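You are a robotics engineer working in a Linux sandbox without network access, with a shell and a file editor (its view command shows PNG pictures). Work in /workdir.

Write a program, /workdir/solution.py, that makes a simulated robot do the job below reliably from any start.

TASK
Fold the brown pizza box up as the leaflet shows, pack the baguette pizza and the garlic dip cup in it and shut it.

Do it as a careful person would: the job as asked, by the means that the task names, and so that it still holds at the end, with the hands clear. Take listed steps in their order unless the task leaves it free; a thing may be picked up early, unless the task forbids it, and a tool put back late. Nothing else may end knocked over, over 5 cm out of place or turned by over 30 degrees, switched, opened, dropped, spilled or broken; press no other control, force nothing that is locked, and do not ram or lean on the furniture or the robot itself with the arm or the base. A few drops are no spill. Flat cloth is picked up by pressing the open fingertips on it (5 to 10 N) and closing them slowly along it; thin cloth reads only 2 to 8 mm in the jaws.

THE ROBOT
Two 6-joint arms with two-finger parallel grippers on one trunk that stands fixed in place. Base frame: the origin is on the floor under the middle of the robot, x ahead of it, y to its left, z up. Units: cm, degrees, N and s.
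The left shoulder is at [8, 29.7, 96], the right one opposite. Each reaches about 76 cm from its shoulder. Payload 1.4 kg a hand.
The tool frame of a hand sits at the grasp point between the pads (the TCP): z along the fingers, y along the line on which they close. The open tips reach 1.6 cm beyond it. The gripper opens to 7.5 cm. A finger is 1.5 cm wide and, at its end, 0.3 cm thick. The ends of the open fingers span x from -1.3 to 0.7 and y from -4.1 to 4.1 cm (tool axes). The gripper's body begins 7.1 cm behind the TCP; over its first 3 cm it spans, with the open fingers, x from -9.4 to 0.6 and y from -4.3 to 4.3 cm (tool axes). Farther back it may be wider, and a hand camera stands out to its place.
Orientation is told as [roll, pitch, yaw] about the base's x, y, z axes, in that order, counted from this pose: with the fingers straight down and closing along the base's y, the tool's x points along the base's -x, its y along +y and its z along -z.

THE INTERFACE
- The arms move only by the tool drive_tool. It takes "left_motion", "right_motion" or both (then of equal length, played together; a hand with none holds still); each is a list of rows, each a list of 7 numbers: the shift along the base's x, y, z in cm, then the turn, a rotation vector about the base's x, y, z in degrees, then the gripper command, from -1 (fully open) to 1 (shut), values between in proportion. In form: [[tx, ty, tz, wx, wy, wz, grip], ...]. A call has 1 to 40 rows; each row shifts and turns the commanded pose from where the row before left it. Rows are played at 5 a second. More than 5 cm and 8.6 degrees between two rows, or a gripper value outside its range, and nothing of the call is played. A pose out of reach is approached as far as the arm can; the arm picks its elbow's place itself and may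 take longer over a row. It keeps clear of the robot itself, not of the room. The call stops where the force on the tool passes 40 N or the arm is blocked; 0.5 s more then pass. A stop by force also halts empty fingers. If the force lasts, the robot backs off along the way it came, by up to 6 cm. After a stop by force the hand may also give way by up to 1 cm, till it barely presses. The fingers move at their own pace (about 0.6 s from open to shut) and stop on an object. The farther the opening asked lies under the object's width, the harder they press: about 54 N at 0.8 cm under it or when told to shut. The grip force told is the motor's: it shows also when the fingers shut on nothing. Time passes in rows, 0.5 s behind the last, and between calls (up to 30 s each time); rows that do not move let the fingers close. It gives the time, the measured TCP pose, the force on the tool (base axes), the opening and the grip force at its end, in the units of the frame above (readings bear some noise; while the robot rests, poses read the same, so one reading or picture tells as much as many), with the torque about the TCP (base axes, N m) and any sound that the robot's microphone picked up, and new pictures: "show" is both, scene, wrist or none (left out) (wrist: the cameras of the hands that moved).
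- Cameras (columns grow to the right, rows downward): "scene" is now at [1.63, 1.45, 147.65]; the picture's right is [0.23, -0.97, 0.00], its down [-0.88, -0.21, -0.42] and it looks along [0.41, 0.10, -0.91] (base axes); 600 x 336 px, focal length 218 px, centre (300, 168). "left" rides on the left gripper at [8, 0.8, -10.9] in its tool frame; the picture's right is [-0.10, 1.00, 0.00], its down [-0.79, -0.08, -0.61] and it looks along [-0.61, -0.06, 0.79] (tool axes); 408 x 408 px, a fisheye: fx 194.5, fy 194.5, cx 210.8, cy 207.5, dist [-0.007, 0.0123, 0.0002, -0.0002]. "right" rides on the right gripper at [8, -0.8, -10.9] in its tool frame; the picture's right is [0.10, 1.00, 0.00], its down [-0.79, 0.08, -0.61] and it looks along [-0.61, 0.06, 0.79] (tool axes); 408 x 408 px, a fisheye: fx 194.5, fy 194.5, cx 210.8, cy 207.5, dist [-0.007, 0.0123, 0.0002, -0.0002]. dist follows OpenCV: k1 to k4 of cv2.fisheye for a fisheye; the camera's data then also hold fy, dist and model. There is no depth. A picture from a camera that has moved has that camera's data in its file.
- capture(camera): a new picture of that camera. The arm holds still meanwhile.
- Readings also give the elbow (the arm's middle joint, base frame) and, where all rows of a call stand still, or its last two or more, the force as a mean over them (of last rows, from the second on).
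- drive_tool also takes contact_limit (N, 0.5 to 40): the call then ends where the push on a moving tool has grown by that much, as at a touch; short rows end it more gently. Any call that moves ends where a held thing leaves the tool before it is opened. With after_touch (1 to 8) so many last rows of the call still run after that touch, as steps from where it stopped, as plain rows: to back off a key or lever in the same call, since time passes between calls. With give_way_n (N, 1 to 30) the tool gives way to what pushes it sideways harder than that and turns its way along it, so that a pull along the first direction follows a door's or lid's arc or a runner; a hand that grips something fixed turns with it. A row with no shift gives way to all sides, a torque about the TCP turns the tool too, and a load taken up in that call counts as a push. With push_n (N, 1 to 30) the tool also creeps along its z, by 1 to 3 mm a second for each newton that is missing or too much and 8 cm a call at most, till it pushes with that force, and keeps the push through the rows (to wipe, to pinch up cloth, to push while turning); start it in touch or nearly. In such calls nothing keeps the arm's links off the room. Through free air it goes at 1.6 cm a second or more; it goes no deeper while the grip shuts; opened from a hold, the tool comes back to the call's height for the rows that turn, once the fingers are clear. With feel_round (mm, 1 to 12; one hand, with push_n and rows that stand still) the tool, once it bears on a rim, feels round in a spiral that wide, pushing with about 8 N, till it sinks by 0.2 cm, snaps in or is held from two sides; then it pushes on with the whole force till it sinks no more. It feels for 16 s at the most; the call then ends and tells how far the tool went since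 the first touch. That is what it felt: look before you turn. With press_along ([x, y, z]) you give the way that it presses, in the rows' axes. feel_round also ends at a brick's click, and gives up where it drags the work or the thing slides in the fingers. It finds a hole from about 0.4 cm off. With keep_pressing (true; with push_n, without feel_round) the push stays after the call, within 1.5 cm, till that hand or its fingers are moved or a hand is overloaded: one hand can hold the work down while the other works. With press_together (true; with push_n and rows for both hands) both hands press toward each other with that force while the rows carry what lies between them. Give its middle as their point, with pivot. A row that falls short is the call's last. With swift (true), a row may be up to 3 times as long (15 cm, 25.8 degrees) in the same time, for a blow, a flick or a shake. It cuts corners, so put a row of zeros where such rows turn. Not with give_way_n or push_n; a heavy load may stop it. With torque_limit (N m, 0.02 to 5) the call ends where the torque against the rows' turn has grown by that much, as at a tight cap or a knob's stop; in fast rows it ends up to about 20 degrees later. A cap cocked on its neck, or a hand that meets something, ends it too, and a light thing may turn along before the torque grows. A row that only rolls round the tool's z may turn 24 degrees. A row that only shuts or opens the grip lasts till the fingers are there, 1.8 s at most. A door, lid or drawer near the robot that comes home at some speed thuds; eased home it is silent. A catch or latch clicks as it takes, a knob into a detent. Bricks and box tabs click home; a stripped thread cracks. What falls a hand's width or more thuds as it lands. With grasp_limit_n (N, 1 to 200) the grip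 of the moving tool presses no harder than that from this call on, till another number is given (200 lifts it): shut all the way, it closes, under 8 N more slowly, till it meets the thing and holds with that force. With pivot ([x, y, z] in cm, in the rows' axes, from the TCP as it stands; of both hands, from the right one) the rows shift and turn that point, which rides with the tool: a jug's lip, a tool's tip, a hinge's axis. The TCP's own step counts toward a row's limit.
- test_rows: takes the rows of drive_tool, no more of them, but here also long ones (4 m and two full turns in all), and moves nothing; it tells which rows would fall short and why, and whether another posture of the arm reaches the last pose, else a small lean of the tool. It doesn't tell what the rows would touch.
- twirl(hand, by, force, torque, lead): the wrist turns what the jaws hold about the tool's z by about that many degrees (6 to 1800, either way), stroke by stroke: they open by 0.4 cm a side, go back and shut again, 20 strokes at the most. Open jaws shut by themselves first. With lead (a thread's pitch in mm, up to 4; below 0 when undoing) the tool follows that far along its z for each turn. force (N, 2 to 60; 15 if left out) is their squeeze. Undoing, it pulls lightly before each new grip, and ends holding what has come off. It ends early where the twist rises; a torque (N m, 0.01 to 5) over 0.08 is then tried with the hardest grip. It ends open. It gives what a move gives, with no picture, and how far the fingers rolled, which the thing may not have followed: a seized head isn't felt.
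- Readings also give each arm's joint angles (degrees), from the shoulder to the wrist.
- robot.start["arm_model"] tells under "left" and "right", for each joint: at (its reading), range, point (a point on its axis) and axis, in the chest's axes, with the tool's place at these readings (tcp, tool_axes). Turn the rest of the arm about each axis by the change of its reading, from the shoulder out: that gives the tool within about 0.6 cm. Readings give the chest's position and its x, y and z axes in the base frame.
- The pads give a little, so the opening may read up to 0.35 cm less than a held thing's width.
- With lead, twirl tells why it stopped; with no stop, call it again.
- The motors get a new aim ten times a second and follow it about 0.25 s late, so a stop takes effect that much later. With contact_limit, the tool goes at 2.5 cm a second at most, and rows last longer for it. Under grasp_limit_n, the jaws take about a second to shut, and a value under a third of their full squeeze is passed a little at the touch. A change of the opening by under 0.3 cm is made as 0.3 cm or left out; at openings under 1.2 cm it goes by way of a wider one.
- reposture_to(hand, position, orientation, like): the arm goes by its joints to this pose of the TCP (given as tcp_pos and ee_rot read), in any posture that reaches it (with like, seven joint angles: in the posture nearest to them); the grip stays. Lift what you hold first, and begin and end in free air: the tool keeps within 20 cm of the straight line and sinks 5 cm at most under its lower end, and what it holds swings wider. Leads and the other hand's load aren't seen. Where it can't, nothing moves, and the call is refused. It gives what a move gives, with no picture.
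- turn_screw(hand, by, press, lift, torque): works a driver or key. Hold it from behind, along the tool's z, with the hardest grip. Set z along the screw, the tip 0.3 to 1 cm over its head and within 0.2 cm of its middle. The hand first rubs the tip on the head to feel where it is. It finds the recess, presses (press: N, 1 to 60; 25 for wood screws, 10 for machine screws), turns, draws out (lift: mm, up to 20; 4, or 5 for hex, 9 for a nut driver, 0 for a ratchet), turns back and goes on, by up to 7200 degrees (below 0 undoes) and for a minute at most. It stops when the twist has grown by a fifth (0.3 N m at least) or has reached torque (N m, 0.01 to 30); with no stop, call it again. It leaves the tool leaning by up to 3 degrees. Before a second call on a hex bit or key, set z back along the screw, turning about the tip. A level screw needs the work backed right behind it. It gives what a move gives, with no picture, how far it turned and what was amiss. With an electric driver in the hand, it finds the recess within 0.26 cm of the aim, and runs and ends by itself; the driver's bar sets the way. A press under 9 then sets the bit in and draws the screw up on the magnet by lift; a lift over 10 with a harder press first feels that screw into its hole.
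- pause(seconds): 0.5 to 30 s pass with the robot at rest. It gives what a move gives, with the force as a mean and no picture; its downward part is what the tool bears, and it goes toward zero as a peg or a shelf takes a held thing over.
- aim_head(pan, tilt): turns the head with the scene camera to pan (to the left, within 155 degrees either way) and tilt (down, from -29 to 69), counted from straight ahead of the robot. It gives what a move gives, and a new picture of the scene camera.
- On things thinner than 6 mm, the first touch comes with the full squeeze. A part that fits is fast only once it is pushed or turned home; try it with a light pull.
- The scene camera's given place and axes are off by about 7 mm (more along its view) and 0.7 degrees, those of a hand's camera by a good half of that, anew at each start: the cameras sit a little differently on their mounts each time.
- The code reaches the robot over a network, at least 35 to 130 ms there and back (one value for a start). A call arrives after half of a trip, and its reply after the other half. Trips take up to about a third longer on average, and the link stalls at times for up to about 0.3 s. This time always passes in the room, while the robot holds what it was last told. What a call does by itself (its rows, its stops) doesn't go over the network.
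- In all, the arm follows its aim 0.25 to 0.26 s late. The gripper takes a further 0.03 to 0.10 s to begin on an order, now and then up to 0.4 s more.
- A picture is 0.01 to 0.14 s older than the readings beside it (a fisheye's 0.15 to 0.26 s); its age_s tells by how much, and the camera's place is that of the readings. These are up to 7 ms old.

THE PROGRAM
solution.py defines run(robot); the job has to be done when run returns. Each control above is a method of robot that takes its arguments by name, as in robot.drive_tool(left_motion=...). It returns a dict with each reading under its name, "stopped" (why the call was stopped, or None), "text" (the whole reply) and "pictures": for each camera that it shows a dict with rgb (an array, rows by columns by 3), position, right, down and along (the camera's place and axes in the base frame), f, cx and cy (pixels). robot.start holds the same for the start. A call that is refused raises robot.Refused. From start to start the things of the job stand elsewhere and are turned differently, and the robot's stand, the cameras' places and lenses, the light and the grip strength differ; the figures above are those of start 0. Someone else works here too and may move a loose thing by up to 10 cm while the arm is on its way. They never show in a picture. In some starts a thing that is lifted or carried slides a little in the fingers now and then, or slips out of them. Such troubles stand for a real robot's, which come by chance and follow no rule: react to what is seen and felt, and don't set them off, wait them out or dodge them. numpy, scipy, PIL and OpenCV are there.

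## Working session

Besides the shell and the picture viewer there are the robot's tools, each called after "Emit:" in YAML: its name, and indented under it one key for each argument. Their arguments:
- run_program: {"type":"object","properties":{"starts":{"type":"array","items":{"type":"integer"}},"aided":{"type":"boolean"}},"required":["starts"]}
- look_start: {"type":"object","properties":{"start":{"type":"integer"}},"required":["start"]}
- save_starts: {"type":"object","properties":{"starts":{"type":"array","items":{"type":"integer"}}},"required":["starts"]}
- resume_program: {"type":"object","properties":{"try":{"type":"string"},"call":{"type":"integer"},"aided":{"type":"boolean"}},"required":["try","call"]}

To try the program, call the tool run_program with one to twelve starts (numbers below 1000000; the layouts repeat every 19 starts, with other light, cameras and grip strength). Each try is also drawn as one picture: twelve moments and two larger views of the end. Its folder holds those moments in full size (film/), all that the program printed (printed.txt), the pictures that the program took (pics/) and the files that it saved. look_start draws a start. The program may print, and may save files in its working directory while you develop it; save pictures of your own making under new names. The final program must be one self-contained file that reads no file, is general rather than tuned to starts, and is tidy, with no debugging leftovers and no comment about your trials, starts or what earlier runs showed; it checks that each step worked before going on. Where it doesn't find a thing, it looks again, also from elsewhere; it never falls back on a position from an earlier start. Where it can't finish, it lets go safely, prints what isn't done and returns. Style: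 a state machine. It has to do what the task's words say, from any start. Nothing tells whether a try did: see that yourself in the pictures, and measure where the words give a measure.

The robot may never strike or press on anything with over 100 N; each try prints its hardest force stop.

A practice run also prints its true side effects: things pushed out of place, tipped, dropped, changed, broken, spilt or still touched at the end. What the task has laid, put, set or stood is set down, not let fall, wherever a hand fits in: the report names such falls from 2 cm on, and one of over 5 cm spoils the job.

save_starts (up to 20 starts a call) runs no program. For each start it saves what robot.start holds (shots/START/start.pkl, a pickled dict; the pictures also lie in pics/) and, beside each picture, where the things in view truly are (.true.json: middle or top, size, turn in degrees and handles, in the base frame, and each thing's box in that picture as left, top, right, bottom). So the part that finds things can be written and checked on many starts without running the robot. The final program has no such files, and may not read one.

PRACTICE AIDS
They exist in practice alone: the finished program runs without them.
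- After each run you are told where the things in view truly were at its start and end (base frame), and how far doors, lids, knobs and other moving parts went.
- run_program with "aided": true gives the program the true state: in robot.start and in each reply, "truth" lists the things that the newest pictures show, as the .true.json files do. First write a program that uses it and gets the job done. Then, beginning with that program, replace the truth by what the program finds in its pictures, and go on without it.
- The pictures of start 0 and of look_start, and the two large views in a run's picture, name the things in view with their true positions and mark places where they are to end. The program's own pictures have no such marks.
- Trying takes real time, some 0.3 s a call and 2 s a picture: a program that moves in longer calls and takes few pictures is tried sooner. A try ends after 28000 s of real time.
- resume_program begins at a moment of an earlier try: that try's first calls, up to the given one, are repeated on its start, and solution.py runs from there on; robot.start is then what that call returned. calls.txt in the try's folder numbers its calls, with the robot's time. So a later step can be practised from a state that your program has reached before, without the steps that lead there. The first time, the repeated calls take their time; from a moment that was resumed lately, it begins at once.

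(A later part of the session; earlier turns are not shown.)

Emit:
run_program:
  starts: [124,125,127,128,129,130,131,132,133,134,135,136]
  aided: true

```text
start 124: the program ran to its end; ended at 1722 s after 653 calls; force stops 0; side effects: none; picture: runs/101_start124/film.png
truly, at the start (base frame, cm): brown pizza box middle [34.5, 10.6, 74.1], turned -26.0 degrees; baguette pizza middle [28.2, -17.6, 75.3], turned -13.0 degrees; brown pizza box inside top [34.5, 10.8, 74.3], turned -26.0 degrees; garlic dip cup middle [45.2, -21.9, 75.4], turned 39.0 degrees; brown pizza box left side middle [24.4, 15.6, 74.1], turned to 0.0 degrees (shut 90.0, open 0.0); brown pizza box left front ear middle [19.1, 4.9, 74.1], turned to -0.0 degrees (shut 90.0, open 0.0); brown pizza box front wall middle [29.2, 0.1, 74.1], turned to -0.0 degrees (shut 90.0, open 0.0); brown pizza box wall top middle [28.1, -2.1, 74.1], turned to 0.0 degrees (shut 90.0, open 0.0); brown pizza box inner wall middle [27.0, -4.3, 74.1], turned to 0.0 degrees (shut 90.0, open 0.0); brown pizza box left back ear middle [29.7, 26.0, 74.1], turned to 0.0 degrees (shut 90.0, open 0.0); brown pizza box right front ear middle [39.2, -5.1, 74.1], turned to -0.0 degrees (shut 90.0, open 0.0); brown pizza box back wall middle [39.7, 21.1, 74.1], turned to -0.0 degrees (shut 90.0, open 0.0); brown pizza box right side middle [44.5, 5.6, 74.1], turned to 0.0 degrees (shut 90.0, open 0.0); brown pizza box right back ear middle [49.7, 16.1, 74.1], turned to 0.0 degrees (shut 90.0, open 0.0); brown pizza box left lid wing middle [35.6, 36.0, 74.1], turned to 0.0 degrees (shut 90.0, open 0.0); brown pizza box lid middle [44.7, 31.1, 74.1], turned to 0.0 degrees (shut 90.0, open 0.0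)
truly, at the end (base frame, cm): brown pizza box middle [42.1, 11.1, 74.1], turned 5.0 degrees; brown pizza box inside top [42.1, 11.3, 74.3], turned 5.0 degrees; brown pizza box left back ear middle [34.7, 19.7, 76.3], turned to 90.9 degrees (shut 90.0, open 0.0); brown pizza box back wall middle [41.3, 20.7, 76.3], turned to 88.1 degrees (shut 90.0, open 0.0); folded green t-shirt middle [39.1, 80.8, 76.9], turned -89.0 degrees
truly, parts that move: brown pizza box left side turns from 90 (shut) to 0 (open) degrees: 0 at the start, 0 to 145.9 on the way, 89.5 at the end; brown pizza box left front ear turns from 90 (shut) to 0 (open) degrees: -0 at the start, -27.4 to 154.8 on the way, 89.5 at the end; brown pizza box front wall turns from 90 (shut) to 0 (open) degrees: -0 at the start, -0.1 to 90.9 on the way, 89.4 at the end; brown pizza box wall top turns from 90 (shut) to 0 (open) degrees: 0 at the start, 0 to 98 on the way, 80.9 at the end; brown pizza box inner wall turns from 90 (shut) to 0 (open) degrees: 0 at the start, 0 to 108.5 on the way, 98 at the end; brown pizza box left back ear turns from 90 (shut) to 0 (open) degrees: 0 at the start, -27.4 to 169.6 on the way, 90.9 at the end; brown pizza box right front ear turns from 90 (shut) to 0 (open) degrees: -0 at the start, -24.5 to 154 on the way, 89.5 at the end; brown pizza box back wall turns from 90 (shut) to 0 (open) degrees: -0 at the start, -0 to 90.6 on the way, 88.1 at the end

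start 125: the program ran to its end; ended at 1716 s after 695 calls; force stops 0; side effects: none; picture: runs/101_start125/film.png
truly, at the start (base frame, cm): brown pizza box middle [39.0, 11.8, 74.1], turned -16.0 degrees; baguette pizza middle [40.6, -14.3, 75.3], turned 107.0 degrees; brown pizza box inside top [39.1, 12.0, 74.3], turned -16.0 degrees; garlic dip cup middle [65.2, -0.2, 75.4], turned -2.0 degrees; brown pizza box left back ear middle [31.5, 26.1, 74.1], turned to 0.0 degrees (shut 90.0, open 0.0); brown pizza box back wall middle [42.2, 23.1, 74.1], turned to -0.0 degrees (shut 90.0, open 0.0); brown pizza box left lid wing middle [35.5, 37.0, 74.1], turned to 0.0 degrees (shut 90.0, open 0.0); brown pizza box left side middle [28.2, 14.9, 74.1], turned to 0.0 degrees (shut 90.0, open 0.0); brown pizza box lid middle [45.3, 33.9, 74.1], turned to 0.0 degrees (shut 90.0, open 0.0); brown pizza box right back ear middle [53.0, 20.0, 74.1], turned to 0.0 degrees (shut 90.0, open 0.0); brown pizza box right lid wing middle [55.3, 31.3, 74.1], turned to 0.0 degrees (shut 90.0, open 0.0); brown pizza box right side middle [49.8, 8.8, 74.1], turned to 0.0 degrees (shut 90.0, open 0.0); brown pizza box lid flap middle [48.3, 44.2, 74.1], turned to 0.0 degrees (shut 90.0, open 0.0); brown pizza box front wall middle [35.8, 0.6, 74.1], turned to -0.0 degrees (shut 90.0, open 0.0); brown pizza box left front ear middle [25.0, 3.4, 74.1], turned to -0.0 degrees (shut 90.0, open 0.0); brown pizza box wall top middle [35.1, -1.8, 74.1], turned to 0.0 degrees (shut 90.0, open 0.0)
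truly, at the end (base frame, cm): brown pizza box inside top [40.9, 9.1, 74.3], turned 16.0 degrees; brown pizza box left back ear middle [32.0, 15.9, 76.3], turned to 90.0 degrees (shut 90.0, open 0.0)
truly, parts that move: brown pizza box left back ear turns from 90 (shut) to 0 (open) degrees: 0 at the start, -27.9 to 160.8 on the way, 90 at the end; brown pizza box back wall turns from 90 (shut) to 0 (open) degrees: -0 at the start, -0 to 90.6 on the way, 87.5 at the end; brown pizza box left lid wing turns from 90 (shut) to 0 (open) degrees: 0 at the start, 0 to 151.7 on the way, 88.8 at the end; brown pizza box left side turns from 90 (shut) to 0 (open) degrees: 0 at the start, 0 to 146.2 on the way, 89.5 at the end; brown pizza box lid turns from 90 (shut) to 0 (open) degrees: 0 at the start, -0.2 to 94.6 on the way, 94.6 at the end; brown pizza box right back ear turns from 90 (shut) to 0 (open) degrees: 0 at the start, -47.5 to 167.1 on the way, 89.5 at the end; brown pizza box right lid wing turns from 90 (shut) to 0 (open) degrees: 0 at the start, 0 to 149.4 on the way, 87.5 at the end; brown pizza box right side turns from 90 (shut) to 0 (open) degrees: 0 at the start, 0 to 151.3 on the way, 90 at the end

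start 127: the program ran to its end; ended at 1565 s after 582 calls; force stops 1, the hardest at 40 N; side effects: none; picture: runs/101_start127/film.png
truly, at the start (base frame, cm): brown pizza box middle [43.5, 12.5, 74.1], turned 3.0 degrees; baguette pizza middle [39.5, -15.5, 75.3], turned 109.0 degrees; brown pizza box inside top [43.5, 12.6, 74.3], turned 3.0 degrees; garlic dip cup middle [62.0, -10.5, 75.4], turned 32.0 degrees; brown pizza box left side middle [32.3, 11.9, 74.1], turned to 0.0 degrees (shut 90.0, open 0.0); brown pizza box left front ear middle [32.9, 0.0, 74.1], turned to -0.0 degrees (shut 90.0, open 0.0); brown pizza box left back ear middle [31.7, 23.5, 74.1], turned to 0.0 degrees (shut 90.0, open 0.0); brown pizza box inner wall middle [44.4, -4.2, 74.1], turned to 0.0 degrees (shut 90.0, open 0.0); brown pizza box wall top middle [44.2, -1.7, 74.1], turned to 0.0 degrees (shut 90.0, open 0.0); brown pizza box back wall middle [42.9, 24.2, 74.1], turned to -0.0 degrees (shut 90.0, open 0.0); brown pizza box front wall middle [44.1, 0.8, 74.1], turned to -0.0 degrees (shut 90.0, open 0.0); brown pizza box left lid wing middle [32.0, 35.1, 74.1], turned to 0.0 degrees (shut 90.0, open 0.0); brown pizza box lid middle [42.3, 35.4, 74.1], turned to 0.0 degrees (shut 90.0, open 0.0); brown pizza box right side middle [54.7, 13.1, 74.1], turned to 0.0 degrees (shut 90.0, open 0.0); brown pizza box right back ear middle [54.1, 24.7, 74.1], turned to 0.0 degrees (shut 90.0, open 0.0); brown pizza box right front ear middle [55.3, 1.1, 74.1], turned to -0.0 degrees (shut 90.0, open 0.0)
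truly, at the end (base frame, cm): brown pizza box inside top [41.7, 9.9, 74.3], turned -3.0 degrees
truly, parts that move: brown pizza box left side turns from 90 (shut) to 0 (open) degrees: 0 at the start, 0 to 148 on the way, 89.4 at the end; brown pizza box left front ear turns from 90 (shut) to 0 (open) degrees: -0 at the start, -33.6 to 153.1 on the way, 89.5 at the end; brown pizza box left back ear turns from 90 (shut) to 0 (open) degrees: 0 at the start, -33.5 to 171.9 on the way, 91.9 at the end; brown pizza box inner wall turns from 90 (shut) to 0 (open) degrees: 0 at the start, 0 to 108.5 on the way, 97.2 at the end; brown pizza box wall top turns from 90 (shut) to 0 (open) degrees: 0 at the start, 0 to 97.7 on the way, 81.8 at the end; brown pizza box back wall turns from 90 (shut) to 0 (open) degrees: -0 at the start, -0.2 to 90.7 on the way, 88.7 at the end; brown pizza box front wall turns from 90 (shut) to 0 (open) degrees: -0 at the start, -0.1 to 90.9 on the way, 89.4 at the end; brown pizza box left lid wing turns from 90 (shut) to 0 (open) degrees: 0 at the start, -0.3 to 150.2 on the way, 88.5 at the end

start 128: the program ran to its end; ended at 1648 s after 649 calls; force stops 1, the hardest at 40 N; side effects: none; picture: runs/101_start128/film.png
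truly, at the start (base frame, cm): brown pizza box middle [42.3, 7.5, 74.1], turned 5.0 degrees; baguette pizza middle [42.9, -18.7, 75.3], turned 151.0 degrees; brown pizza box inside top [42.3, 7.6, 74.3], turned 5.0 degrees; garlic dip cup middle [59.8, -13.9, 75.4], turned -13.0 degrees; brown pizza box inner wall middle [43.8, -9.1, 74.1], turned to 0.0 degrees (shut 90.0, open 0.0); brown pizza box left front ear middle [32.2, -5.4, 74.1], turned to -0.0 degrees (shut 90.0, open 0.0); brown pizza box wall top middle [43.6, -6.7, 74.1], turned to 0.0 degrees (shut 90.0, open 0.0); brown pizza box front wall middle [43.4, -4.2, 74.1], turned to -0.0 degrees (shut 90.0, open 0.0); brown pizza box left back ear middle [30.2, 18.1, 74.1], turned to 0.0 degrees (shut 90.0, open 0.0); brown pizza box left side middle [31.2, 6.5, 74.1], turned to 0.0 degrees (shut 90.0, open 0.0); brown pizza box back wall middle [41.3, 19.2, 74.1], turned to -0.0 degrees (shut 90.0, open 0.0); brown pizza box left lid wing middle [30.1, 29.7, 74.1], turned to 0.0 degrees (shut 90.0, open 0.0); brown pizza box right front ear middle [54.5, -3.4, 74.1], turned to -0.0 degrees (shut 90.0, open 0.0); brown pizza box lid middle [40.4, 30.3, 74.1], turned to 0.0 degrees (shut 90.0, open 0.0); brown pizza box right back ear middle [52.5, 20.1, 74.1], turned to 0.0 degrees (shut 90.0, open 0.0); brown pizza box right side middle [53.5, 8.4, 74.1], turned to 0.0 degrees (shut 90.0, open 0.0)
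truly, at the end (base frame, cm): brown pizza box inside top [43.4, 9.2, 74.3], turned 1.0 degrees
truly, parts that move: brown pizza box inner wall turns from 90 (shut) to 0 (open) degrees: 0 at the start, -1.3 to 109.5 on the way, 97.8 at the end; brown pizza box left front ear turns from 90 (shut) to 0 (open) degrees: -0 at the start, -38.4 to 152.2 on the way, 89.5 at the end; brown pizza box wall top turns from 90 (shut) to 0 (open) degrees: 0 at the start, 0 to 97.5 on the way, 81.2 at the end; brown pizza box front wall turns from 90 (shut) to 0 (open) degrees: -0 at the start, -0.1 to 91.7 on the way, 89.4 at the end; brown pizza box left back ear turns from 90 (shut) to 0 (open) degrees: 0 at the start, -38.4 to 169.6 on the way, 90.8 at the end; brown pizza box left side turns from 90 (shut) to 0 (open) degrees: 0 at the start, 0 to 149.1 on the way, 89.5 at the end; brown pizza box back wall turns from 90 (shut) to 0 (open) degrees: -0 at the start, -0 to 90.6 on the way, 88 at the end; brown pizza box left lid wing turns from 90 (shut) to 0 (open) degrees: 0 at the start, -1.4 to 150.5 on the way, 88.7 at the end

start 129: the program ran to its end; ended at 1614 s after 611 calls; force stops 0; side effects: none; picture: runs/101_start129/film.png
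truly, at the start (base frame, cm): brown pizza box middle [38.2, 20.7, 74.1], turned 2.0 degrees; baguette pizza middle [28.8, -8.0, 75.3], turned -141.0 degrees; brown pizza box inside top [38.2, 20.9, 74.3], turned 2.0 degrees; garlic dip cup middle [46.4, -4.7, 75.4], turned -157.0 degrees; brown pizza box left side middle [27.0, 20.3, 74.1], turned to 0.0 degrees (shut 90.0, open 0.0); brown pizza box back wall middle [37.7, 32.4, 74.1], turned to -0.0 degrees (shut 90.0, open 0.0); brown pizza box left back ear middle [26.5, 31.9, 74.1], turned to 0.0 degrees (shut 90.0, open 0.0); brown pizza box front wall middle [38.6, 9.0, 74.1], turned to -0.0 degrees (shut 90.0, open 0.0); brown pizza box left front ear middle [27.4, 8.3, 74.1], turned to -0.0 degrees (shut 90.0, open 0.0); brown pizza box wall top middle [38.7, 6.5, 74.1], turned to 0.0 degrees (shut 90.0, open 0.0); brown pizza box right side middle [49.4, 21.1, 74.1], turned to 0.0 degrees (shut 90.0, open 0.0); brown pizza box inner wall middle [38.8, 4.1, 74.1], turned to 0.0 degrees (shut 90.0, open 0.0); brown pizza box right back ear middle [48.9, 32.8, 74.1], turned to 0.0 degrees (shut 90.0, open 0.0); brown pizza box right front ear middle [49.8, 9.2, 74.1], turned to -0.0 degrees (shut 90.0, open 0.0); brown pizza box lid middle [37.3, 43.6, 74.1], turned to 0.0 degrees (shut 90.0, open 0.0); brown pizza box left lid wing middle [27.0, 43.5, 74.1], turned to 0.0 degrees (shut 90.0, open 0.0)
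truly, at the end (base frame, cm): brown pizza box middle [42.7, 12.1, 74.1], turned 5.0 degrees; brown pizza box inside top [42.7, 12.3, 74.3], turned 5.0 degrees; brown pizza box left back ear middle [35.2, 20.6, 76.3], turned to 91.8 degrees (shut 90.0, open 0.0); brown pizza box back wall middle [41.8, 21.7, 76.3], turned to 88.7 degrees (shut 90.0, open 0.0)
truly, parts that move: brown pizza box left side turns from 90 (shut) to 0 (open) degrees: 0 at the start, 0 to 147.2 on the way, 89.4 at the end; brown pizza box back wall turns from 90 (shut) to 0 (open) degrees: -0 at the start, -0 to 90.6 on the way, 88.7 at the end; brown pizza box left back ear turns from 90 (shut) to 0 (open) degrees: 0 at the start, -30.4 to 166.5 on the way, 91.8 at the end; brown pizza box front wall turns from 90 (shut) to 0 (open) degrees: -0 at the start, -0.1 to 90.8 on the way, 89.4 at the end; brown pizza box left front ear turns from 90 (shut) to 0 (open) degrees: -0 at the start, -30.5 to 148.7 on the way, 89.5 at the end; brown pizza box wall top turns from 90 (shut) to 0 (open) degrees: 0 at the start, 0 to 97.8 on the way, 82.2 at the end; brown pizza box right side turns from 90 (shut) to 0 (open) degrees: 0 at the start, 0 to 150.3 on the way, 89.4 at the end; brown pizza box inner wall turns from 90 (shut) to 0 (open) degrees: 0 at the start, -1.3 to 108.7 on the way, 96.8 at the end

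start 130: the program ran to its end; ended at 1455 s after 548 calls; force stops 0; side effects: none; picture: runs/101_start130/film.png
truly, at the start (base frame, cm): brown pizza box middle [45.1, 22.1, 74.1], turned 18.0 degrees; baguette pizza middle [49.3, -10.5, 75.3], turned 20.0 degrees; brown pizza box inside top [45.1, 22.2, 74.3], turned 18.0 degrees; garlic dip cup middle [52.3, -1.1, 75.4], turned 179.0 degrees; brown pizza box left side middle [34.5, 18.6, 74.1], turned to 0.0 degrees (shut 90.0, open 0.0); brown pizza box left back ear middle [30.9, 29.7, 74.1], turned to 0.0 degrees (shut 90.0, open 0.0); brown pizza box back wall middle [41.5, 33.2, 74.1], turned to -0.0 degrees (shut 90.0, open 0.0); brown pizza box left front ear middle [38.2, 7.2, 74.1], turned to -0.0 degrees (shut 90.0, open 0.0); brown pizza box left lid wing middle [28.2, 41.0, 74.1], turned to 0.0 degrees (shut 90.0, open 0.0); brown pizza box front wall middle [48.8, 10.9, 74.1], turned to -0.0 degrees (shut 90.0, open 0.0); brown pizza box lid middle [38.0, 43.9, 74.1], turned to 0.0 degrees (shut 90.0, open 0.0); brown pizza box wall top middle [49.5, 8.5, 74.1], turned to 0.0 degrees (shut 90.0, open 0.0); brown pizza box right side middle [55.8, 25.5, 74.1], turned to 0.0 degrees (shut 90.0, open 0.0); brown pizza box right back ear middle [52.2, 36.6, 74.1], turned to 0.0 degrees (shut 90.0, open 0.0); brown pizza box inner wall middle [50.3, 6.2, 74.1], turned to 0.0 degrees (shut 90.0, open 0.0); brown pizza box right lid wing middle [47.7, 47.3, 74.1], turned to 0.0 degrees (shut 90.0, open 0.0)
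truly, at the end (base frame, cm): brown pizza box middle [40.8, 14.5, 74.1], turned 3.0 degrees; brown pizza box inside top [40.8, 14.7, 74.3], turned 3.0 degrees; brown pizza box left back ear middle [33.6, 23.3, 76.3], turned to 91.0 degrees (shut 90.0, open 0.0); brown pizza box back wall middle [40.2, 24.1, 76.3], turned to 88.0 degrees (shut 90.0, open 0.0)
truly, parts that move: brown pizza box left side turns from 90 (shut) to 0 (open) degrees: 0 at the start, 0 to 149.3 on the way, 89.4 at the end; brown pizza box left back ear turns from 90 (shut) to 0 (open) degrees: 0 at the start, -39.3 to 172 on the way, 91 at the end; brown pizza box back wall turns from 90 (shut) to 0 (open) degrees: -0 at the start, -0 to 90.6 on the way, 88 at the end; brown pizza box left front ear turns from 90 (shut) to 0 (open) degrees: -0 at the start, -39.3 to 154.7 on the way, 89.5 at the end; brown pizza box left lid wing turns from 90 (shut) to 0 (open) degrees: 0 at the start, -0.4 to 150.6 on the way, 88.5 at the end; brown pizza box front wall turns from 90 (shut) to 0 (open) degrees: -0 at the start, -0.1 to 90.6 on the way, 89.4 at the end; brown pizza box lid turns from 90 (shut) to 0 (open) degrees: 0 at the start, -0.1 to 94.1 on the way, 94.1 at the end; brown pizza box wall top turns from 90 (shut) to 0 (open) degrees: 0 at the start, 0 to 97.2 on the way, 81.3 at the end

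start 131: the program ran to its end; ended at 1528 s after 569 calls; force stops 0; side effects: none; picture: runs/101_start131/film.png
truly, at the start (base frame, cm): brown pizza box middle [42.3, 20.7, 74.1], turned 12.0 degrees; baguette pizza middle [34.1, -9.8, 75.3], turned 177.0 degrees; brown pizza box inside top [42.3, 20.9, 74.3], turned 12.0 degrees; garlic dip cup middle [59.6, -11.3, 75.4], turned -24.0 degrees; brown pizza box left back ear middle [29.0, 29.9, 74.1], turned to 0.0 degrees (shut 90.0, open 0.0); brown pizza box left side middle [31.3, 18.5, 74.1], turned to 0.0 degrees (shut 90.0, open 0.0); brown pizza box back wall middle [40.0, 32.2, 74.1], turned to -0.0 degrees (shut 90.0, open 0.0); brown pizza box left lid wing middle [27.6, 41.4, 74.1], turned to 0.0 degrees (shut 90.0, open 0.0); brown pizza box left front ear middle [33.7, 6.8, 74.1], turned to -0.0 degrees (shut 90.0, open 0.0); brown pizza box lid middle [37.7, 43.2, 74.1], turned to 0.0 degrees (shut 90.0, open 0.0); brown pizza box front wall middle [44.6, 9.2, 74.1], turned to -0.0 degrees (shut 90.0, open 0.0); brown pizza box right back ear middle [50.9, 34.4, 74.1], turned to 0.0 degrees (shut 90.0, open 0.0); brown pizza box right side middle [53.3, 22.9, 74.1], turned to 0.0 degrees (shut 90.0, open 0.0); brown pizza box wall top middle [45.1, 6.8, 74.1], turned to 0.0 degrees (shut 90.0, open 0.0); brown pizza box inner wall middle [45.6, 4.4, 74.1], turned to 0.0 degrees (shut 90.0, open 0.0); brown pizza box right lid wing middle [47.7, 45.5, 74.1], turned to 0.0 degrees (shut 90.0, open 0.0)
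truly, at the end (base frame, cm): brown pizza box inside top [39.1, 10.7, 74.3], turned 11.0 degrees; brown pizza box back wall middle [37.4, 20.0, 76.3], turned to 88.1 degrees (shut 90.0, open 0.0)
truly, parts that move: brown pizza box left back ear turns from 90 (shut) to 0 (open) degrees: 0 at the start, -27.9 to 171 on the way, 90.9 at the end; brown pizza box left side turns from 90 (shut) to 0 (open) degrees: 0 at the start, 0 to 146.6 on the way, 89.5 at the end; brown pizza box back wall turns from 90 (shut) to 0 (open) degrees: -0 at the start, -0 to 90.7 on the way, 88.1 at the end; brown pizza box left lid wing turns from 90 (shut) to 0 (open) degrees: 0 at the start, 0 to 149.3 on the way, 88.2 at the end; brown pizza box left front ear turns from 90 (shut) to 0 (open) degrees: -0 at the start, -27.9 to 153.7 on the way, 89.5 at the end; brown pizza box lid turns from 90 (shut) to 0 (open) degrees: 0 at the start, -0.6 to 93.9 on the way, 93.9 at the end; brown pizza box front wall turns from 90 (shut) to 0 (open) degrees: -0 at the start, -0.1 to 90.7 on the way, 89.3 at the end; brown pizza box right back ear turns from 90 (shut) to 0 (open) degrees: 0 at the start, -30.5 to 165.9 on the way, 89.4 at the end

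start 132: the program ran to its end; ended at 1793 s after 699 calls; force stops 0; side effects: none; picture: runs/101_start132/film.png
truly, at the start (base frame, cm): brown pizza box middle [51.8, 13.3, 74.1], turned 23.0 degrees; baguette pizza middle [61.2, -16.0, 75.3], turned -153.0 degrees; brown pizza box inside top [51.7, 13.5, 74.3], turned 23.0 degrees; garlic dip cup middle [42.5, -14.6, 75.4], turned -89.0 degrees; brown pizza box lid flap middle [38.5, 44.3, 74.1], turned to 0.0 degrees (shut 90.0, open 0.0); brown pizza box left lid wing middle [33.2, 30.6, 74.1], turned to 0.0 degrees (shut 90.0, open 0.0); brown pizza box lid middle [42.7, 34.4, 74.1], turned to 0.0 degrees (shut 90.0, open 0.0); brown pizza box right lid wing middle [52.0, 38.7, 74.1], turned to 0.0 degrees (shut 90.0, open 0.0); brown pizza box left back ear middle [36.9, 19.6, 74.1], turned to 0.0 degrees (shut 90.0, open 0.0); brown pizza box back wall middle [47.1, 24.1, 74.1], turned to -0.0 degrees (shut 90.0, open 0.0); brown pizza box right back ear middle [57.4, 28.4, 74.1], turned to 0.0 degrees (shut 90.0, open 0.0)
truly, at the end (base frame, cm): brown pizza box inside top [45.2, 8.3, 74.3], turned -3.0 degrees
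truly, parts that move: brown pizza box lid flap turns from 90 (shut) to 0 (open) degrees: 0 at the start, -2.6 to 120.3 on the way, 86.2 at the end; brown pizza box left lid wing turns from 90 (shut) to 0 (open) degrees: 0 at the start, -0.1 to 149.4 on the way, 88.2 at the end; brown pizza box lid turns from 90 (shut) to 0 (open) degrees: 0 at the start, -0.6 to 93.7 on the way, 93.7 at the end; brown pizza box right lid wing turns from 90 (shut) to 0 (open) degrees: 0 at the start, 0 to 149.6 on the way, 88.3 at the end; brown pizza box left back ear turns from 90 (shut) to 0 (open) degrees: 0 at the start, -29.2 to 172 on the way, 91.5 at the end; brown pizza box back wall turns from 90 (shut) to 0 (open) degrees: -0 at the start, -0 to 90.6 on the way, 88.4 at the end; brown pizza box right back ear turns from 90 (shut) to 0 (open) degrees: 0 at the start, -28.4 to 159.3 on the way, 91.4 at the end; brown pizza box right side turns from 90 (shut) to 0 (open) degrees: 0 at the start, 0 to 146.8 on the way, 89.4 at the end

start 133: the program ran to its end; ended at 1536 s after 554 calls; force stops 1, the hardest at 40 N; side effects: none; picture: runs/101_start133/film.png
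truly, at the start (base frame, cm): brown pizza box middle [40.0, 25.4, 74.1], turned -15.0 degrees; baguette pizza middle [43.1, -3.2, 75.3], turned -5.0 degrees; brown pizza box inside top [40.0, 25.6, 74.3], turned -15.0 degrees; garlic dip cup middle [61.0, 14.1, 75.4], turned 53.0 degrees; brown pizza box left side middle [29.2, 28.3, 74.1], turned to 0.0 degrees (shut 90.0, open 0.0); brown pizza box left front ear middle [26.1, 16.8, 74.1], turned to -0.0 degrees (shut 90.0, open 0.0); brown pizza box left back ear middle [32.2, 39.6, 74.1], turned to 0.0 degrees (shut 90.0, open 0.0); brown pizza box front wall middle [37.0, 14.1, 74.1], turned to -0.0 degrees (shut 90.0, open 0.0); brown pizza box back wall middle [43.0, 36.7, 74.1], turned to -0.0 degrees (shut 90.0, open 0.0); brown pizza box wall top middle [36.3, 11.7, 74.1], turned to 0.0 degrees (shut 90.0, open 0.0); brown pizza box inner wall middle [35.7, 9.3, 74.1], turned to 0.0 degrees (shut 90.0, open 0.0); brown pizza box left lid wing middle [36.1, 50.5, 74.1], turned to 0.0 degrees (shut 90.0, open 0.0); brown pizza box right side middle [50.8, 22.5, 74.1], turned to 0.0 degrees (shut 90.0, open 0.0); brown pizza box lid middle [45.9, 47.6, 74.1], turned to 0.0 degrees (shut 90.0, open 0.0); brown pizza box right front ear middle [47.7, 11.0, 74.1], turned to -0.0 degrees (shut 90.0, open 0.0); brown pizza box right back ear middle [53.8, 33.8, 74.1], turned to 0.0 degrees (shut 90.0, open 0.0)
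truly, at the end (base frame, cm): brown pizza box middle [41.5, 13.7, 74.1], turned 4.0 degrees; brown pizza box inside top [41.5, 13.9, 74.3], turned 4.0 degrees; brown pizza box left back ear middle [34.3, 22.4, 76.3], turned to 90.9 degrees (shut 90.0, open 0.0); brown pizza box back wall middle [40.9, 23.3, 76.3], turned to 88.2 degrees (shut 90.0, open 0.0)
truly, parts that move: brown pizza box left side turns from 90 (shut) to 0 (open) degrees: 0 at the start, 0 to 146.5 on the way, 89.4 at the end; brown pizza box left front ear turns from 90 (shut) to 0 (open) degrees: -0 at the start, -27.9 to 156.5 on the way, 89.5 at the end; brown pizza box left back ear turns from 90 (shut) to 0 (open) degrees: 0 at the start, -27.9 to 168.3 on the way, 90.9 at the end; brown pizza box front wall turns from 90 (shut) to 0 (open) degrees: -0 at the start, -0 to 90.8 on the way, 89.4 at the end; brown pizza box back wall turns from 90 (shut) to 0 (open) degrees: -0 at the start, -0 to 90.6 on the way, 88.2 at the end; brown pizza box wall top turns from 90 (shut) to 0 (open) degrees: 0 at the start, 0 to 98.2 on the way, 83 at the end; brown pizza box inner wall turns from 90 (shut) to 0 (open) degrees: 0 at the start, 0 to 109.4 on the way, 96 at the end; brown pizza box left lid wing turns from 90 (shut) to 0 (open) degrees: 0 at the start, -0.1 to 149.9 on the way, 88.4 at the end

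start 134: the program ran to its end; ended at 1610 s after 642 calls; force stops 0; side effects: none; picture: runs/101_start134/film.png
truly, at the start (base frame, cm): brown pizza box middle [48.4, 15.7, 74.1], turned -8.0 degrees; baguette pizza middle [40.5, -15.4, 75.3], turned 47.0 degrees; brown pizza box inside top [48.5, 15.9, 74.3], turned -8.0 degrees; garlic dip cup middle [66.9, -14.9, 75.4], turned 3.0 degrees; brown pizza box left side middle [37.3, 17.3, 74.1], turned to 0.0 degrees (shut 90.0, open 0.0); brown pizza box left front ear middle [35.7, 5.5, 74.1], turned to -0.0 degrees (shut 90.0, open 0.0); brown pizza box left back ear middle [39.0, 28.8, 74.1], turned to 0.0 degrees (shut 90.0, open 0.0); brown pizza box front wall middle [46.8, 4.1, 74.1], turned to -0.0 degrees (shut 90.0, open 0.0); brown pizza box wall top middle [46.4, 1.6, 74.1], turned to 0.0 degrees (shut 90.0, open 0.0); brown pizza box back wall middle [50.1, 27.3, 74.1], turned to -0.0 degrees (shut 90.0, open 0.0); brown pizza box inner wall middle [46.1, -0.8, 74.1], turned to 0.0 degrees (shut 90.0, open 0.0); brown pizza box left lid wing middle [41.6, 40.1, 74.1], turned to 0.0 degrees (shut 90.0, open 0.0); brown pizza box right side middle [59.5, 14.1, 74.1], turned to 0.0 degrees (shut 90.0, open 0.0); brown pizza box lid middle [51.7, 38.4, 74.1], turned to 0.0 degrees (shut 90.0, open 0.0); brown pizza box right front ear middle [57.8, 2.3, 74.1], turned to -0.0 degrees (shut 90.0, open 0.0); brown pizza box right back ear middle [61.2, 25.6, 74.1], turned to 0.0 degrees (shut 90.0, open 0.0)
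truly, at the end (base frame, cm): brown pizza box inside top [42.6, 10.7, 74.3], turned 0.0 degrees
truly, parts that move: brown pizza box left side turns from 90 (shut) to 0 (open) degrees: 0 at the start, 0 to 152.7 on the way, 90.3 at the end; brown pizza box left front ear turns from 90 (shut) to 0 (open) degrees: -0 at the start, -52.3 to 150.8 on the way, 89.6 at the end; brown pizza box left back ear turns from 90 (shut) to 0 (open) degrees: 0 at the start, -52.2 to 166.6 on the way, 89.5 at the end; brown pizza box front wall turns from 90 (shut) to 0 (open) degrees: -0 at the start, -0.1 to 90.9 on the way, 89.4 at the end; brown pizza box wall top turns from 90 (shut) to 0 (open) degrees: 0 at the start, 0 to 98 on the way, 81.2 at the end; brown pizza box back wall turns from 90 (shut) to 0 (open) degrees: -0 at the start, -0.1 to 90.6 on the way, 87.6 at the end; brown pizza box inner wall turns from 90 (shut) to 0 (open) degrees: 0 at the start, 0 to 108.8 on the way, 97.7 at the end; brown pizza box left lid wing turns from 90 (shut) to 0 (open) degrees: 0 at the start, -0.2 to 150.4 on the way, 88.4 at the end

start 135: the program ran to its end; ended at 1610 s after 589 calls; force stops 0; side effects: none; picture: runs/101_start135/film.png
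truly, at the start (base frame, cm): brown pizza box middle [39.1, 21.7, 74.1], turned 15.0 degrees; baguette pizza middle [30.0, -1.7, 75.3], turned -38.0 degrees; brown pizza box inside top [39.1, 21.9, 74.3], turned 15.0 degrees; garlic dip cup middle [57.3, -10.7, 75.4], turned -122.0 degrees; brown pizza box left side middle [28.3, 18.8, 74.1], turned to 0.0 degrees (shut 90.0, open 0.0); brown pizza box left back ear middle [25.3, 30.1, 74.1], turned to 0.0 degrees (shut 90.0, open 0.0); brown pizza box back wall middle [36.1, 33.0, 74.1], turned to -0.0 degrees (shut 90.0, open 0.0); brown pizza box left front ear middle [31.3, 7.3, 74.1], turned to -0.0 degrees (shut 90.0, open 0.0); brown pizza box front wall middle [42.1, 10.3, 74.1], turned to -0.0 degrees (shut 90.0, open 0.0); brown pizza box left lid wing middle [23.3, 41.5, 74.1], turned to 0.0 degrees (shut 90.0, open 0.0); brown pizza box right side middle [50.0, 24.5, 74.1], turned to 0.0 degrees (shut 90.0, open 0.0); brown pizza box lid middle [33.3, 43.9, 74.1], turned to 0.0 degrees (shut 90.0, open 0.0); brown pizza box right back ear middle [47.0, 35.8, 74.1], turned to 0.0 degrees (shut 90.0, open 0.0); brown pizza box wall top middle [42.8, 7.9, 74.1], turned to 0.0 degrees (shut 90.0, open 0.0); brown pizza box inner wall middle [43.4, 5.6, 74.1], turned to 0.0 degrees (shut 90.0, open 0.0); brown pizza box right front ear middle [53.0, 13.0, 74.1], turned to -0.0 degrees (shut 90.0, open 0.0)
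truly, at the end (base frame, cm): brown pizza box middle [41.3, 13.0, 74.1], turned 6.0 degrees; brown pizza box inside top [41.2, 13.2, 74.3], turned 6.0 degrees; brown pizza box left back ear middle [33.7, 21.5, 76.3], turned to 90.4 degrees (shut 90.0, open 0.0); brown pizza box back wall middle [40.2, 22.6, 76.3], turned to 87.7 degrees (shut 90.0, open 0.0)
truly, parts that move: brown pizza box left side turns from 90 (shut) to 0 (open) degrees: 0 at the start, 0 to 149.3 on the way, 89.5 at the end; brown pizza box left back ear turns from 90 (shut) to 0 (open) degrees: 0 at the start, -39.2 to 168.7 on the way, 90.4 at the end; brown pizza box back wall turns from 90 (shut) to 0 (open) degrees: -0 at the start, -0 to 90.6 on the way, 87.7 at the end; brown pizza box left front ear turns from 90 (shut) to 0 (open) degrees: -0 at the start, -39.2 to 158.2 on the way, 89.5 at the end; brown pizza box front wall turns from 90 (shut) to 0 (open) degrees: -0 at the start, -0.1 to 90.6 on the way, 89.4 at the end; brown pizza box left lid wing turns from 90 (shut) to 0 (open) degrees: 0 at the start, -0.5 to 150.3 on the way, 88.4 at the end; brown pizza box right side turns from 90 (shut) to 0 (open) degrees: 0 at the start, 0 to 151.1 on the way, 89.6 at the end; brown pizza box lid turns from 90 (shut) to 0 (open) degrees: 0 at the start, -0.8 to 94.4 on the way, 94.4 at the end

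start 136: the program ran to its end; ended at 1996 s after 745 calls; force stops 0; side effects: none; picture: runs/101_start136/film.png
truly, at the start (base frame, cm): brown pizza box middle [36.3, 5.9, 74.1], turned -15.0 degrees; baguette pizza middle [29.3, -15.7, 75.3], turned -175.0 degrees; brown pizza box inside top [36.3, 6.0, 74.3], turned -15.0 degrees; garlic dip cup middle [60.7, -15.1, 75.4], turned -156.0 degrees; brown pizza box inner wall middle [32.1, -10.3, 74.1], turned to 0.0 degrees (shut 90.0, open 0.0); brown pizza box left side middle [25.4, 8.7, 74.1], turned to 0.0 degrees (shut 90.0, open 0.0); brown pizza box left back ear middle [28.4, 20.0, 74.1], turned to 0.0 degrees (shut 90.0, open 0.0); brown pizza box back wall middle [39.2, 17.2, 74.1], turned to -0.0 degrees (shut 90.0, open 0.0); brown pizza box wall top middle [32.7, -7.9, 74.1], turned to 0.0 degrees (shut 90.0, open 0.0); brown pizza box right front ear middle [44.1, -8.5, 74.1], turned to -0.0 degrees (shut 90.0, open 0.0); brown pizza box front wall middle [33.3, -5.5, 74.1], turned to -0.0 degrees (shut 90.0, open 0.0); brown pizza box left front ear middle [22.4, -2.9, 74.1], turned to -0.0 degrees (shut 90.0, open 0.0); brown pizza box left lid wing middle [32.2, 30.9, 74.1], turned to 0.0 degrees (shut 90.0, open 0.0); brown pizza box right side middle [47.1, 3.0, 74.1], turned to 0.0 degrees (shut 90.0, open 0.0); brown pizza box lid middle [42.1, 28.0, 74.1], turned to 0.0 degrees (shut 90.0, open 0.0); brown pizza box right back ear middle [50.0, 14.3, 74.1], turned to 0.0 degrees (shut 90.0, open 0.0)
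truly, at the end (base frame, cm): brown pizza box middle [38.6, 9.0, 74.1], turned 1.0 degrees; brown pizza box inside top [38.6, 9.2, 74.3], turned 1.0 degrees; brown pizza box left back ear middle [31.8, 18.1, 76.3], turned to 89.4 degrees (shut 90.0, open 0.0); brown pizza box back wall middle [38.4, 18.7, 76.3], turned to 87.2 degrees (shut 90.0, open 0.0)
truly, parts that move: brown pizza box inner wall turns from 90 (shut) to 0 (open) degrees: 0 at the start, -1.4 to 109.7 on the way, 97.4 at the end; brown pizza box left side turns from 90 (shut) to 0 (open) degrees: 0 at the start, 0 to 152.8 on the way, 90.5 at the end; brown pizza box left back ear turns from 90 (shut) to 0 (open) degrees: 0 at the start, -52.7 to 168.6 on the way, 89.4 at the end; brown pizza box back wall turns from 90 (shut) to 0 (open) degrees: -0 at the start, -0 to 90.6 on the way, 87.2 at the end; brown pizza box wall top turns from 90 (shut) to 0 (open) degrees: 0 at the start, 0 to 98 on the way, 81.6 at the end; brown pizza box right front ear turns from 90 (shut) to 0 (open) degrees: -0 at the start, -38.7 to 152.3 on the way, 89.5 at the end; brown pizza box front wall turns from 90 (shut) to 0 (open) degrees: -0 at the start, -0.1 to 90.8 on the way, 89.4 at the end; brown pizza box left front ear turns from 90 (shut) to 0 (open) degrees: -0 at the start, -52.7 to 152.1 on the way, 89.6 at the end
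```

```bash
cd /workdir; ./S 101 | cut -c1-300; ./W 101 | awk '/^---|SLIDE|: /{print;next} /LidPush/{print;next} /wing/{ if ($0 !~ /rest (6[01]|8[89]|9[01]) /) print; next} /^  flap/{print}' | cut -c1-150
```

```text
101_start124 14s 2s 2s 2s 
    END t=1722 #653 back=88 wing-=89 lid=94 flap=86 wing+=88
101_start125 12s 2s [#377 ! right hand out of reach, approached as far as the arm] 2s 2s 
    END t=1716 #695 back=88 wing-=89 lid=95 wing+=88 flap=85
101_start127 [#70 ! stopped in row 16 (left hand): the force on the tool p] 11s 2s 2s 3s 
    END t=1565 #582 back=89 wing-=88 lid=93 flap=87 wing+=88
101_start128 12s 2s [#281 ! stopped in row 5 (right hand): the force on the tool ] 
    roll_front: the inner wall does not roll over 2s 
    roll_front: the inner wall does not roll over 
    roll_front: the inner wall does not roll over 3s 
    END t=1648 #649 back=88 wing-=89 lid=94 flap=86 wing+=89
101_start129 11s 2s 2s 2s [#449 ! left hand out of reach, approached as far as the arm ] 
    END t=1614 #611 back=89 lid=93 wing-=88 flap=87 wing+=88
101_start130 12s 2s 2s 3s 
    END t=1455 #548 back=88 wing-=88 lid=94 wing+=88 flap=86
101_start131 12s 2s 3s 2s [#557 box moved -0.8 1.2 6.0] 
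    END t=1528 #569 back=88 wing-=88 lid=94 wing+=88 flap=86
101_start132 11s 2s 
    roll_front: the tabs do not click 3s 5s 
    pack: the baguette has been moved 
    END t=1792 #699 flap=86 wing-=88 lid=94 wing+=88 back=88
101_start133 [#90 ! stopped in row 4 (left hand): the force on the tool pa] 12s 2s 1s 3s 
    END t=1536 #554 back=88 wing-=88 lid=94 flap=86 wing+=88
101_start134 11s 
    fold_ears: cannot see how the bear- stands 2s [#362 ! left hand out of reach, approached as far as the arm ] [#363 ! left hand out of reach, approached as far as the arm ] 2s 4s 
    END t=1610 #642 back=88 wing-=88 lid=94 flap=85 wing+=88
101_start135 12s 2s [#318 ! left hand out of reach, approached as far as the arm ] 2s 4s 
    END t=1610 #589 back=88 wing-=88 lid=94 flap=85 wing+=88
101_start136 12s 
    fold_ears: the arms cannot reach for the next move 1s 4s 2s 
    END t=1996 #745 back=87 wing-=88 lid=95 flap=85 wing+=88
--- 101_start124
   SLIDE 39.4 17.0 7.6 -> 42.0 11.0 6.0
   SLIDE 41.4 12.3 7.3 -> 42.0 7.0 10.0
  LidPush 42.0 7.8 8.0                                           grip z -6.0 w 0.00 | max 91 rest 43 | lid 20+4 > 43+18 flap 11
   SLIDE 42.3 7.9 6.8 -> 42.0 11.0 2.0
  flap -3 end 122 roll -38                                       grip z 0.2 w 0.24 | max 119 rest 64 | lid 39+16 > 38+17 flap 64
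--- 101_start125
   SLIDE 41.0 9.3 16.2 -> 40.0 7.0 14.0
   SLIDE 39.9 8.7 15.5 -> 45.0 5.0 14.0
  LidPush 44.7 5.0 14.9                                          grip z -6.1 w 0.00 | max 91 rest 43 | lid 22+2 > 43+18 flap 12
  flap -6 end 122 roll -28                                       grip z -0.0 w 0.24 | max 120 rest 64 | lid 26+13 > 22+17 flap 64
   SLIDE 45.2 5.4 12.8 -> 42.0 9.0 18.0
--- 101_start127
   SLIDE 39.7 14.7 -4.4 -> 42.0 11.0 6.0
   SLIDE 41.9 12.6 4.3 -> 41.0 9.0 2.0
  LidPush 41.4 9.7 1.7                                           grip z -3.4 w 0.00 | max 91 rest 43 | lid 18+5 > 43+18 flap 12
  flap -4 end 122 roll -38                                       grip z 0.2 w 0.22 | max 122 rest 65 | lid 38+8 > 37+9 flap 65
--- 101_start128
   SLIDE 40.0 14.9 1.2 -> 42.0 11.0 6.0
   SLIDE 41.4 12.5 6.2 -> 43.0 7.0 2.0
  LidPush 42.9 7.9 3.6                                           grip z -5.8 w 0.00 | max 91 rest 43 | lid 24+-1 > 43+17 flap 13
  flap -8 end 122 roll -28                                       grip z 0.2 w 0.22 | max 121 rest 64 | lid 27+5 > 27+6 flap 64
--- 101_start129
   SLIDE 37.2 20.9 15.0 -> 42.0 11.0 6.0
  LidPush 42.0 12.0 8.0                                          grip z -6.3 w 0.00 | max 91 rest 43 | lid 14+10 > 43+18 flap 12
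  flap -5 end 122 roll -28                                       grip z 0.1 w 0.22 | max 120 rest 65 | lid 38+7 > 37+8 flap 65
--- 101_start130
   SLIDE 40.5 20.8 2.5 -> 42.0 13.0 6.0
  LidPush 41.9 14.2 7.0                                          grip z -6.4 w 0.00 | max 91 rest 43 | lid 16+8 > 43+18 flap 16
  flap -7 end 122 roll -38                                       grip z -0.0 w 0.23 | max 121 rest 66 | lid 38+8 > 37+9 flap 66
--- 101_start131
   SLIDE 38.9 14.8 3.1 -> 42.0 11.0 6.0
   SLIDE 41.3 12.6 7.7 -> 40.0 9.0 2.0
  LidPush 40.5 9.8 5.3                                           grip z -3.5 w 0.00 | max 91 rest 43 | lid 24+-1 > 43+17 flap 12
  flap -1 end 122 roll -38                                       grip z 0.2 w 0.24 | max 119 rest 64 | lid 40+17 > 39+17 flap 64
--- 101_start132
   SLIDE 47.5 18.7 -5.2 -> 45.0 11.0 2.0
   SLIDE 45.6 14.0 -0.1 -> 45.0 7.0 -2.0
  LidPush 45.3 7.9 -0.9                                          grip z -6.2 w 0.00 | max 91 rest 43 | lid 23+-1 > 43+18 flap 16
  flap 3 end 122 roll -38                                        grip z 0.2 w 0.23 | max 120 rest 64 | lid 38+13 > 37+14 flap 64
--- 101_start133
   SLIDE 39.1 15.7 -1.8 -> 42.0 11.0 6.0
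  LidPush 41.4 13.1 5.1                                          grip z -6.2 w 0.00 | max 91 rest 43 | lid 13+11 > 43+18 flap 13
  flap -4 end 122 roll -28                                       grip z 0.1 w 0.23 | max 121 rest 65 | lid 38+7 > 38+8 flap 65
--- 101_start134
   SLIDE 43.8 13.1 -0.7 -> 42.0 11.0 6.0
   SLIDE 42.2 11.8 3.6 -> 43.0 9.0 2.0
  LidPush 43.2 9.3 2.2                                           grip z -3.7 w 0.00 | max 91 rest 43 | lid 24+-1 > 43+19 flap 12
  flap -4 end 122 roll -38                                       grip z 0.2 w 0.23 | max 120 rest 65 | lid 40+18 > 39+18 flap 65
--- 101_start135
   SLIDE 38.8 14.2 3.6 -> 42.0 11.0 6.0
  LidPush 41.3 12.7 7.7                                          grip z -5.9 w 0.01 | max 91 rest 43 | lid 24+-1 > 43+18 flap 14
  flap -9 end 122 roll -38                                       grip z 0.1 w 0.23 | max 120 rest 66 | lid 35+6 > 34+7 flap 66
--- 101_start136
   SLIDE 36.2 19.1 11.6 -> 40.0 11.0 2.0
   SLIDE 40.0 12.4 5.9 -> 38.0 9.0 2.0
  LidPush 38.5 9.8 3.7                                           grip z -3.7 w 0.00 | max 91 rest 43 | lid 21+2 > 43+19 flap 13
  flap -1 end 122 roll -28                                       grip z 0.2 w 0.22 | max 121 rest 65 | lid 38+15 > 36+16 flap 65
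```

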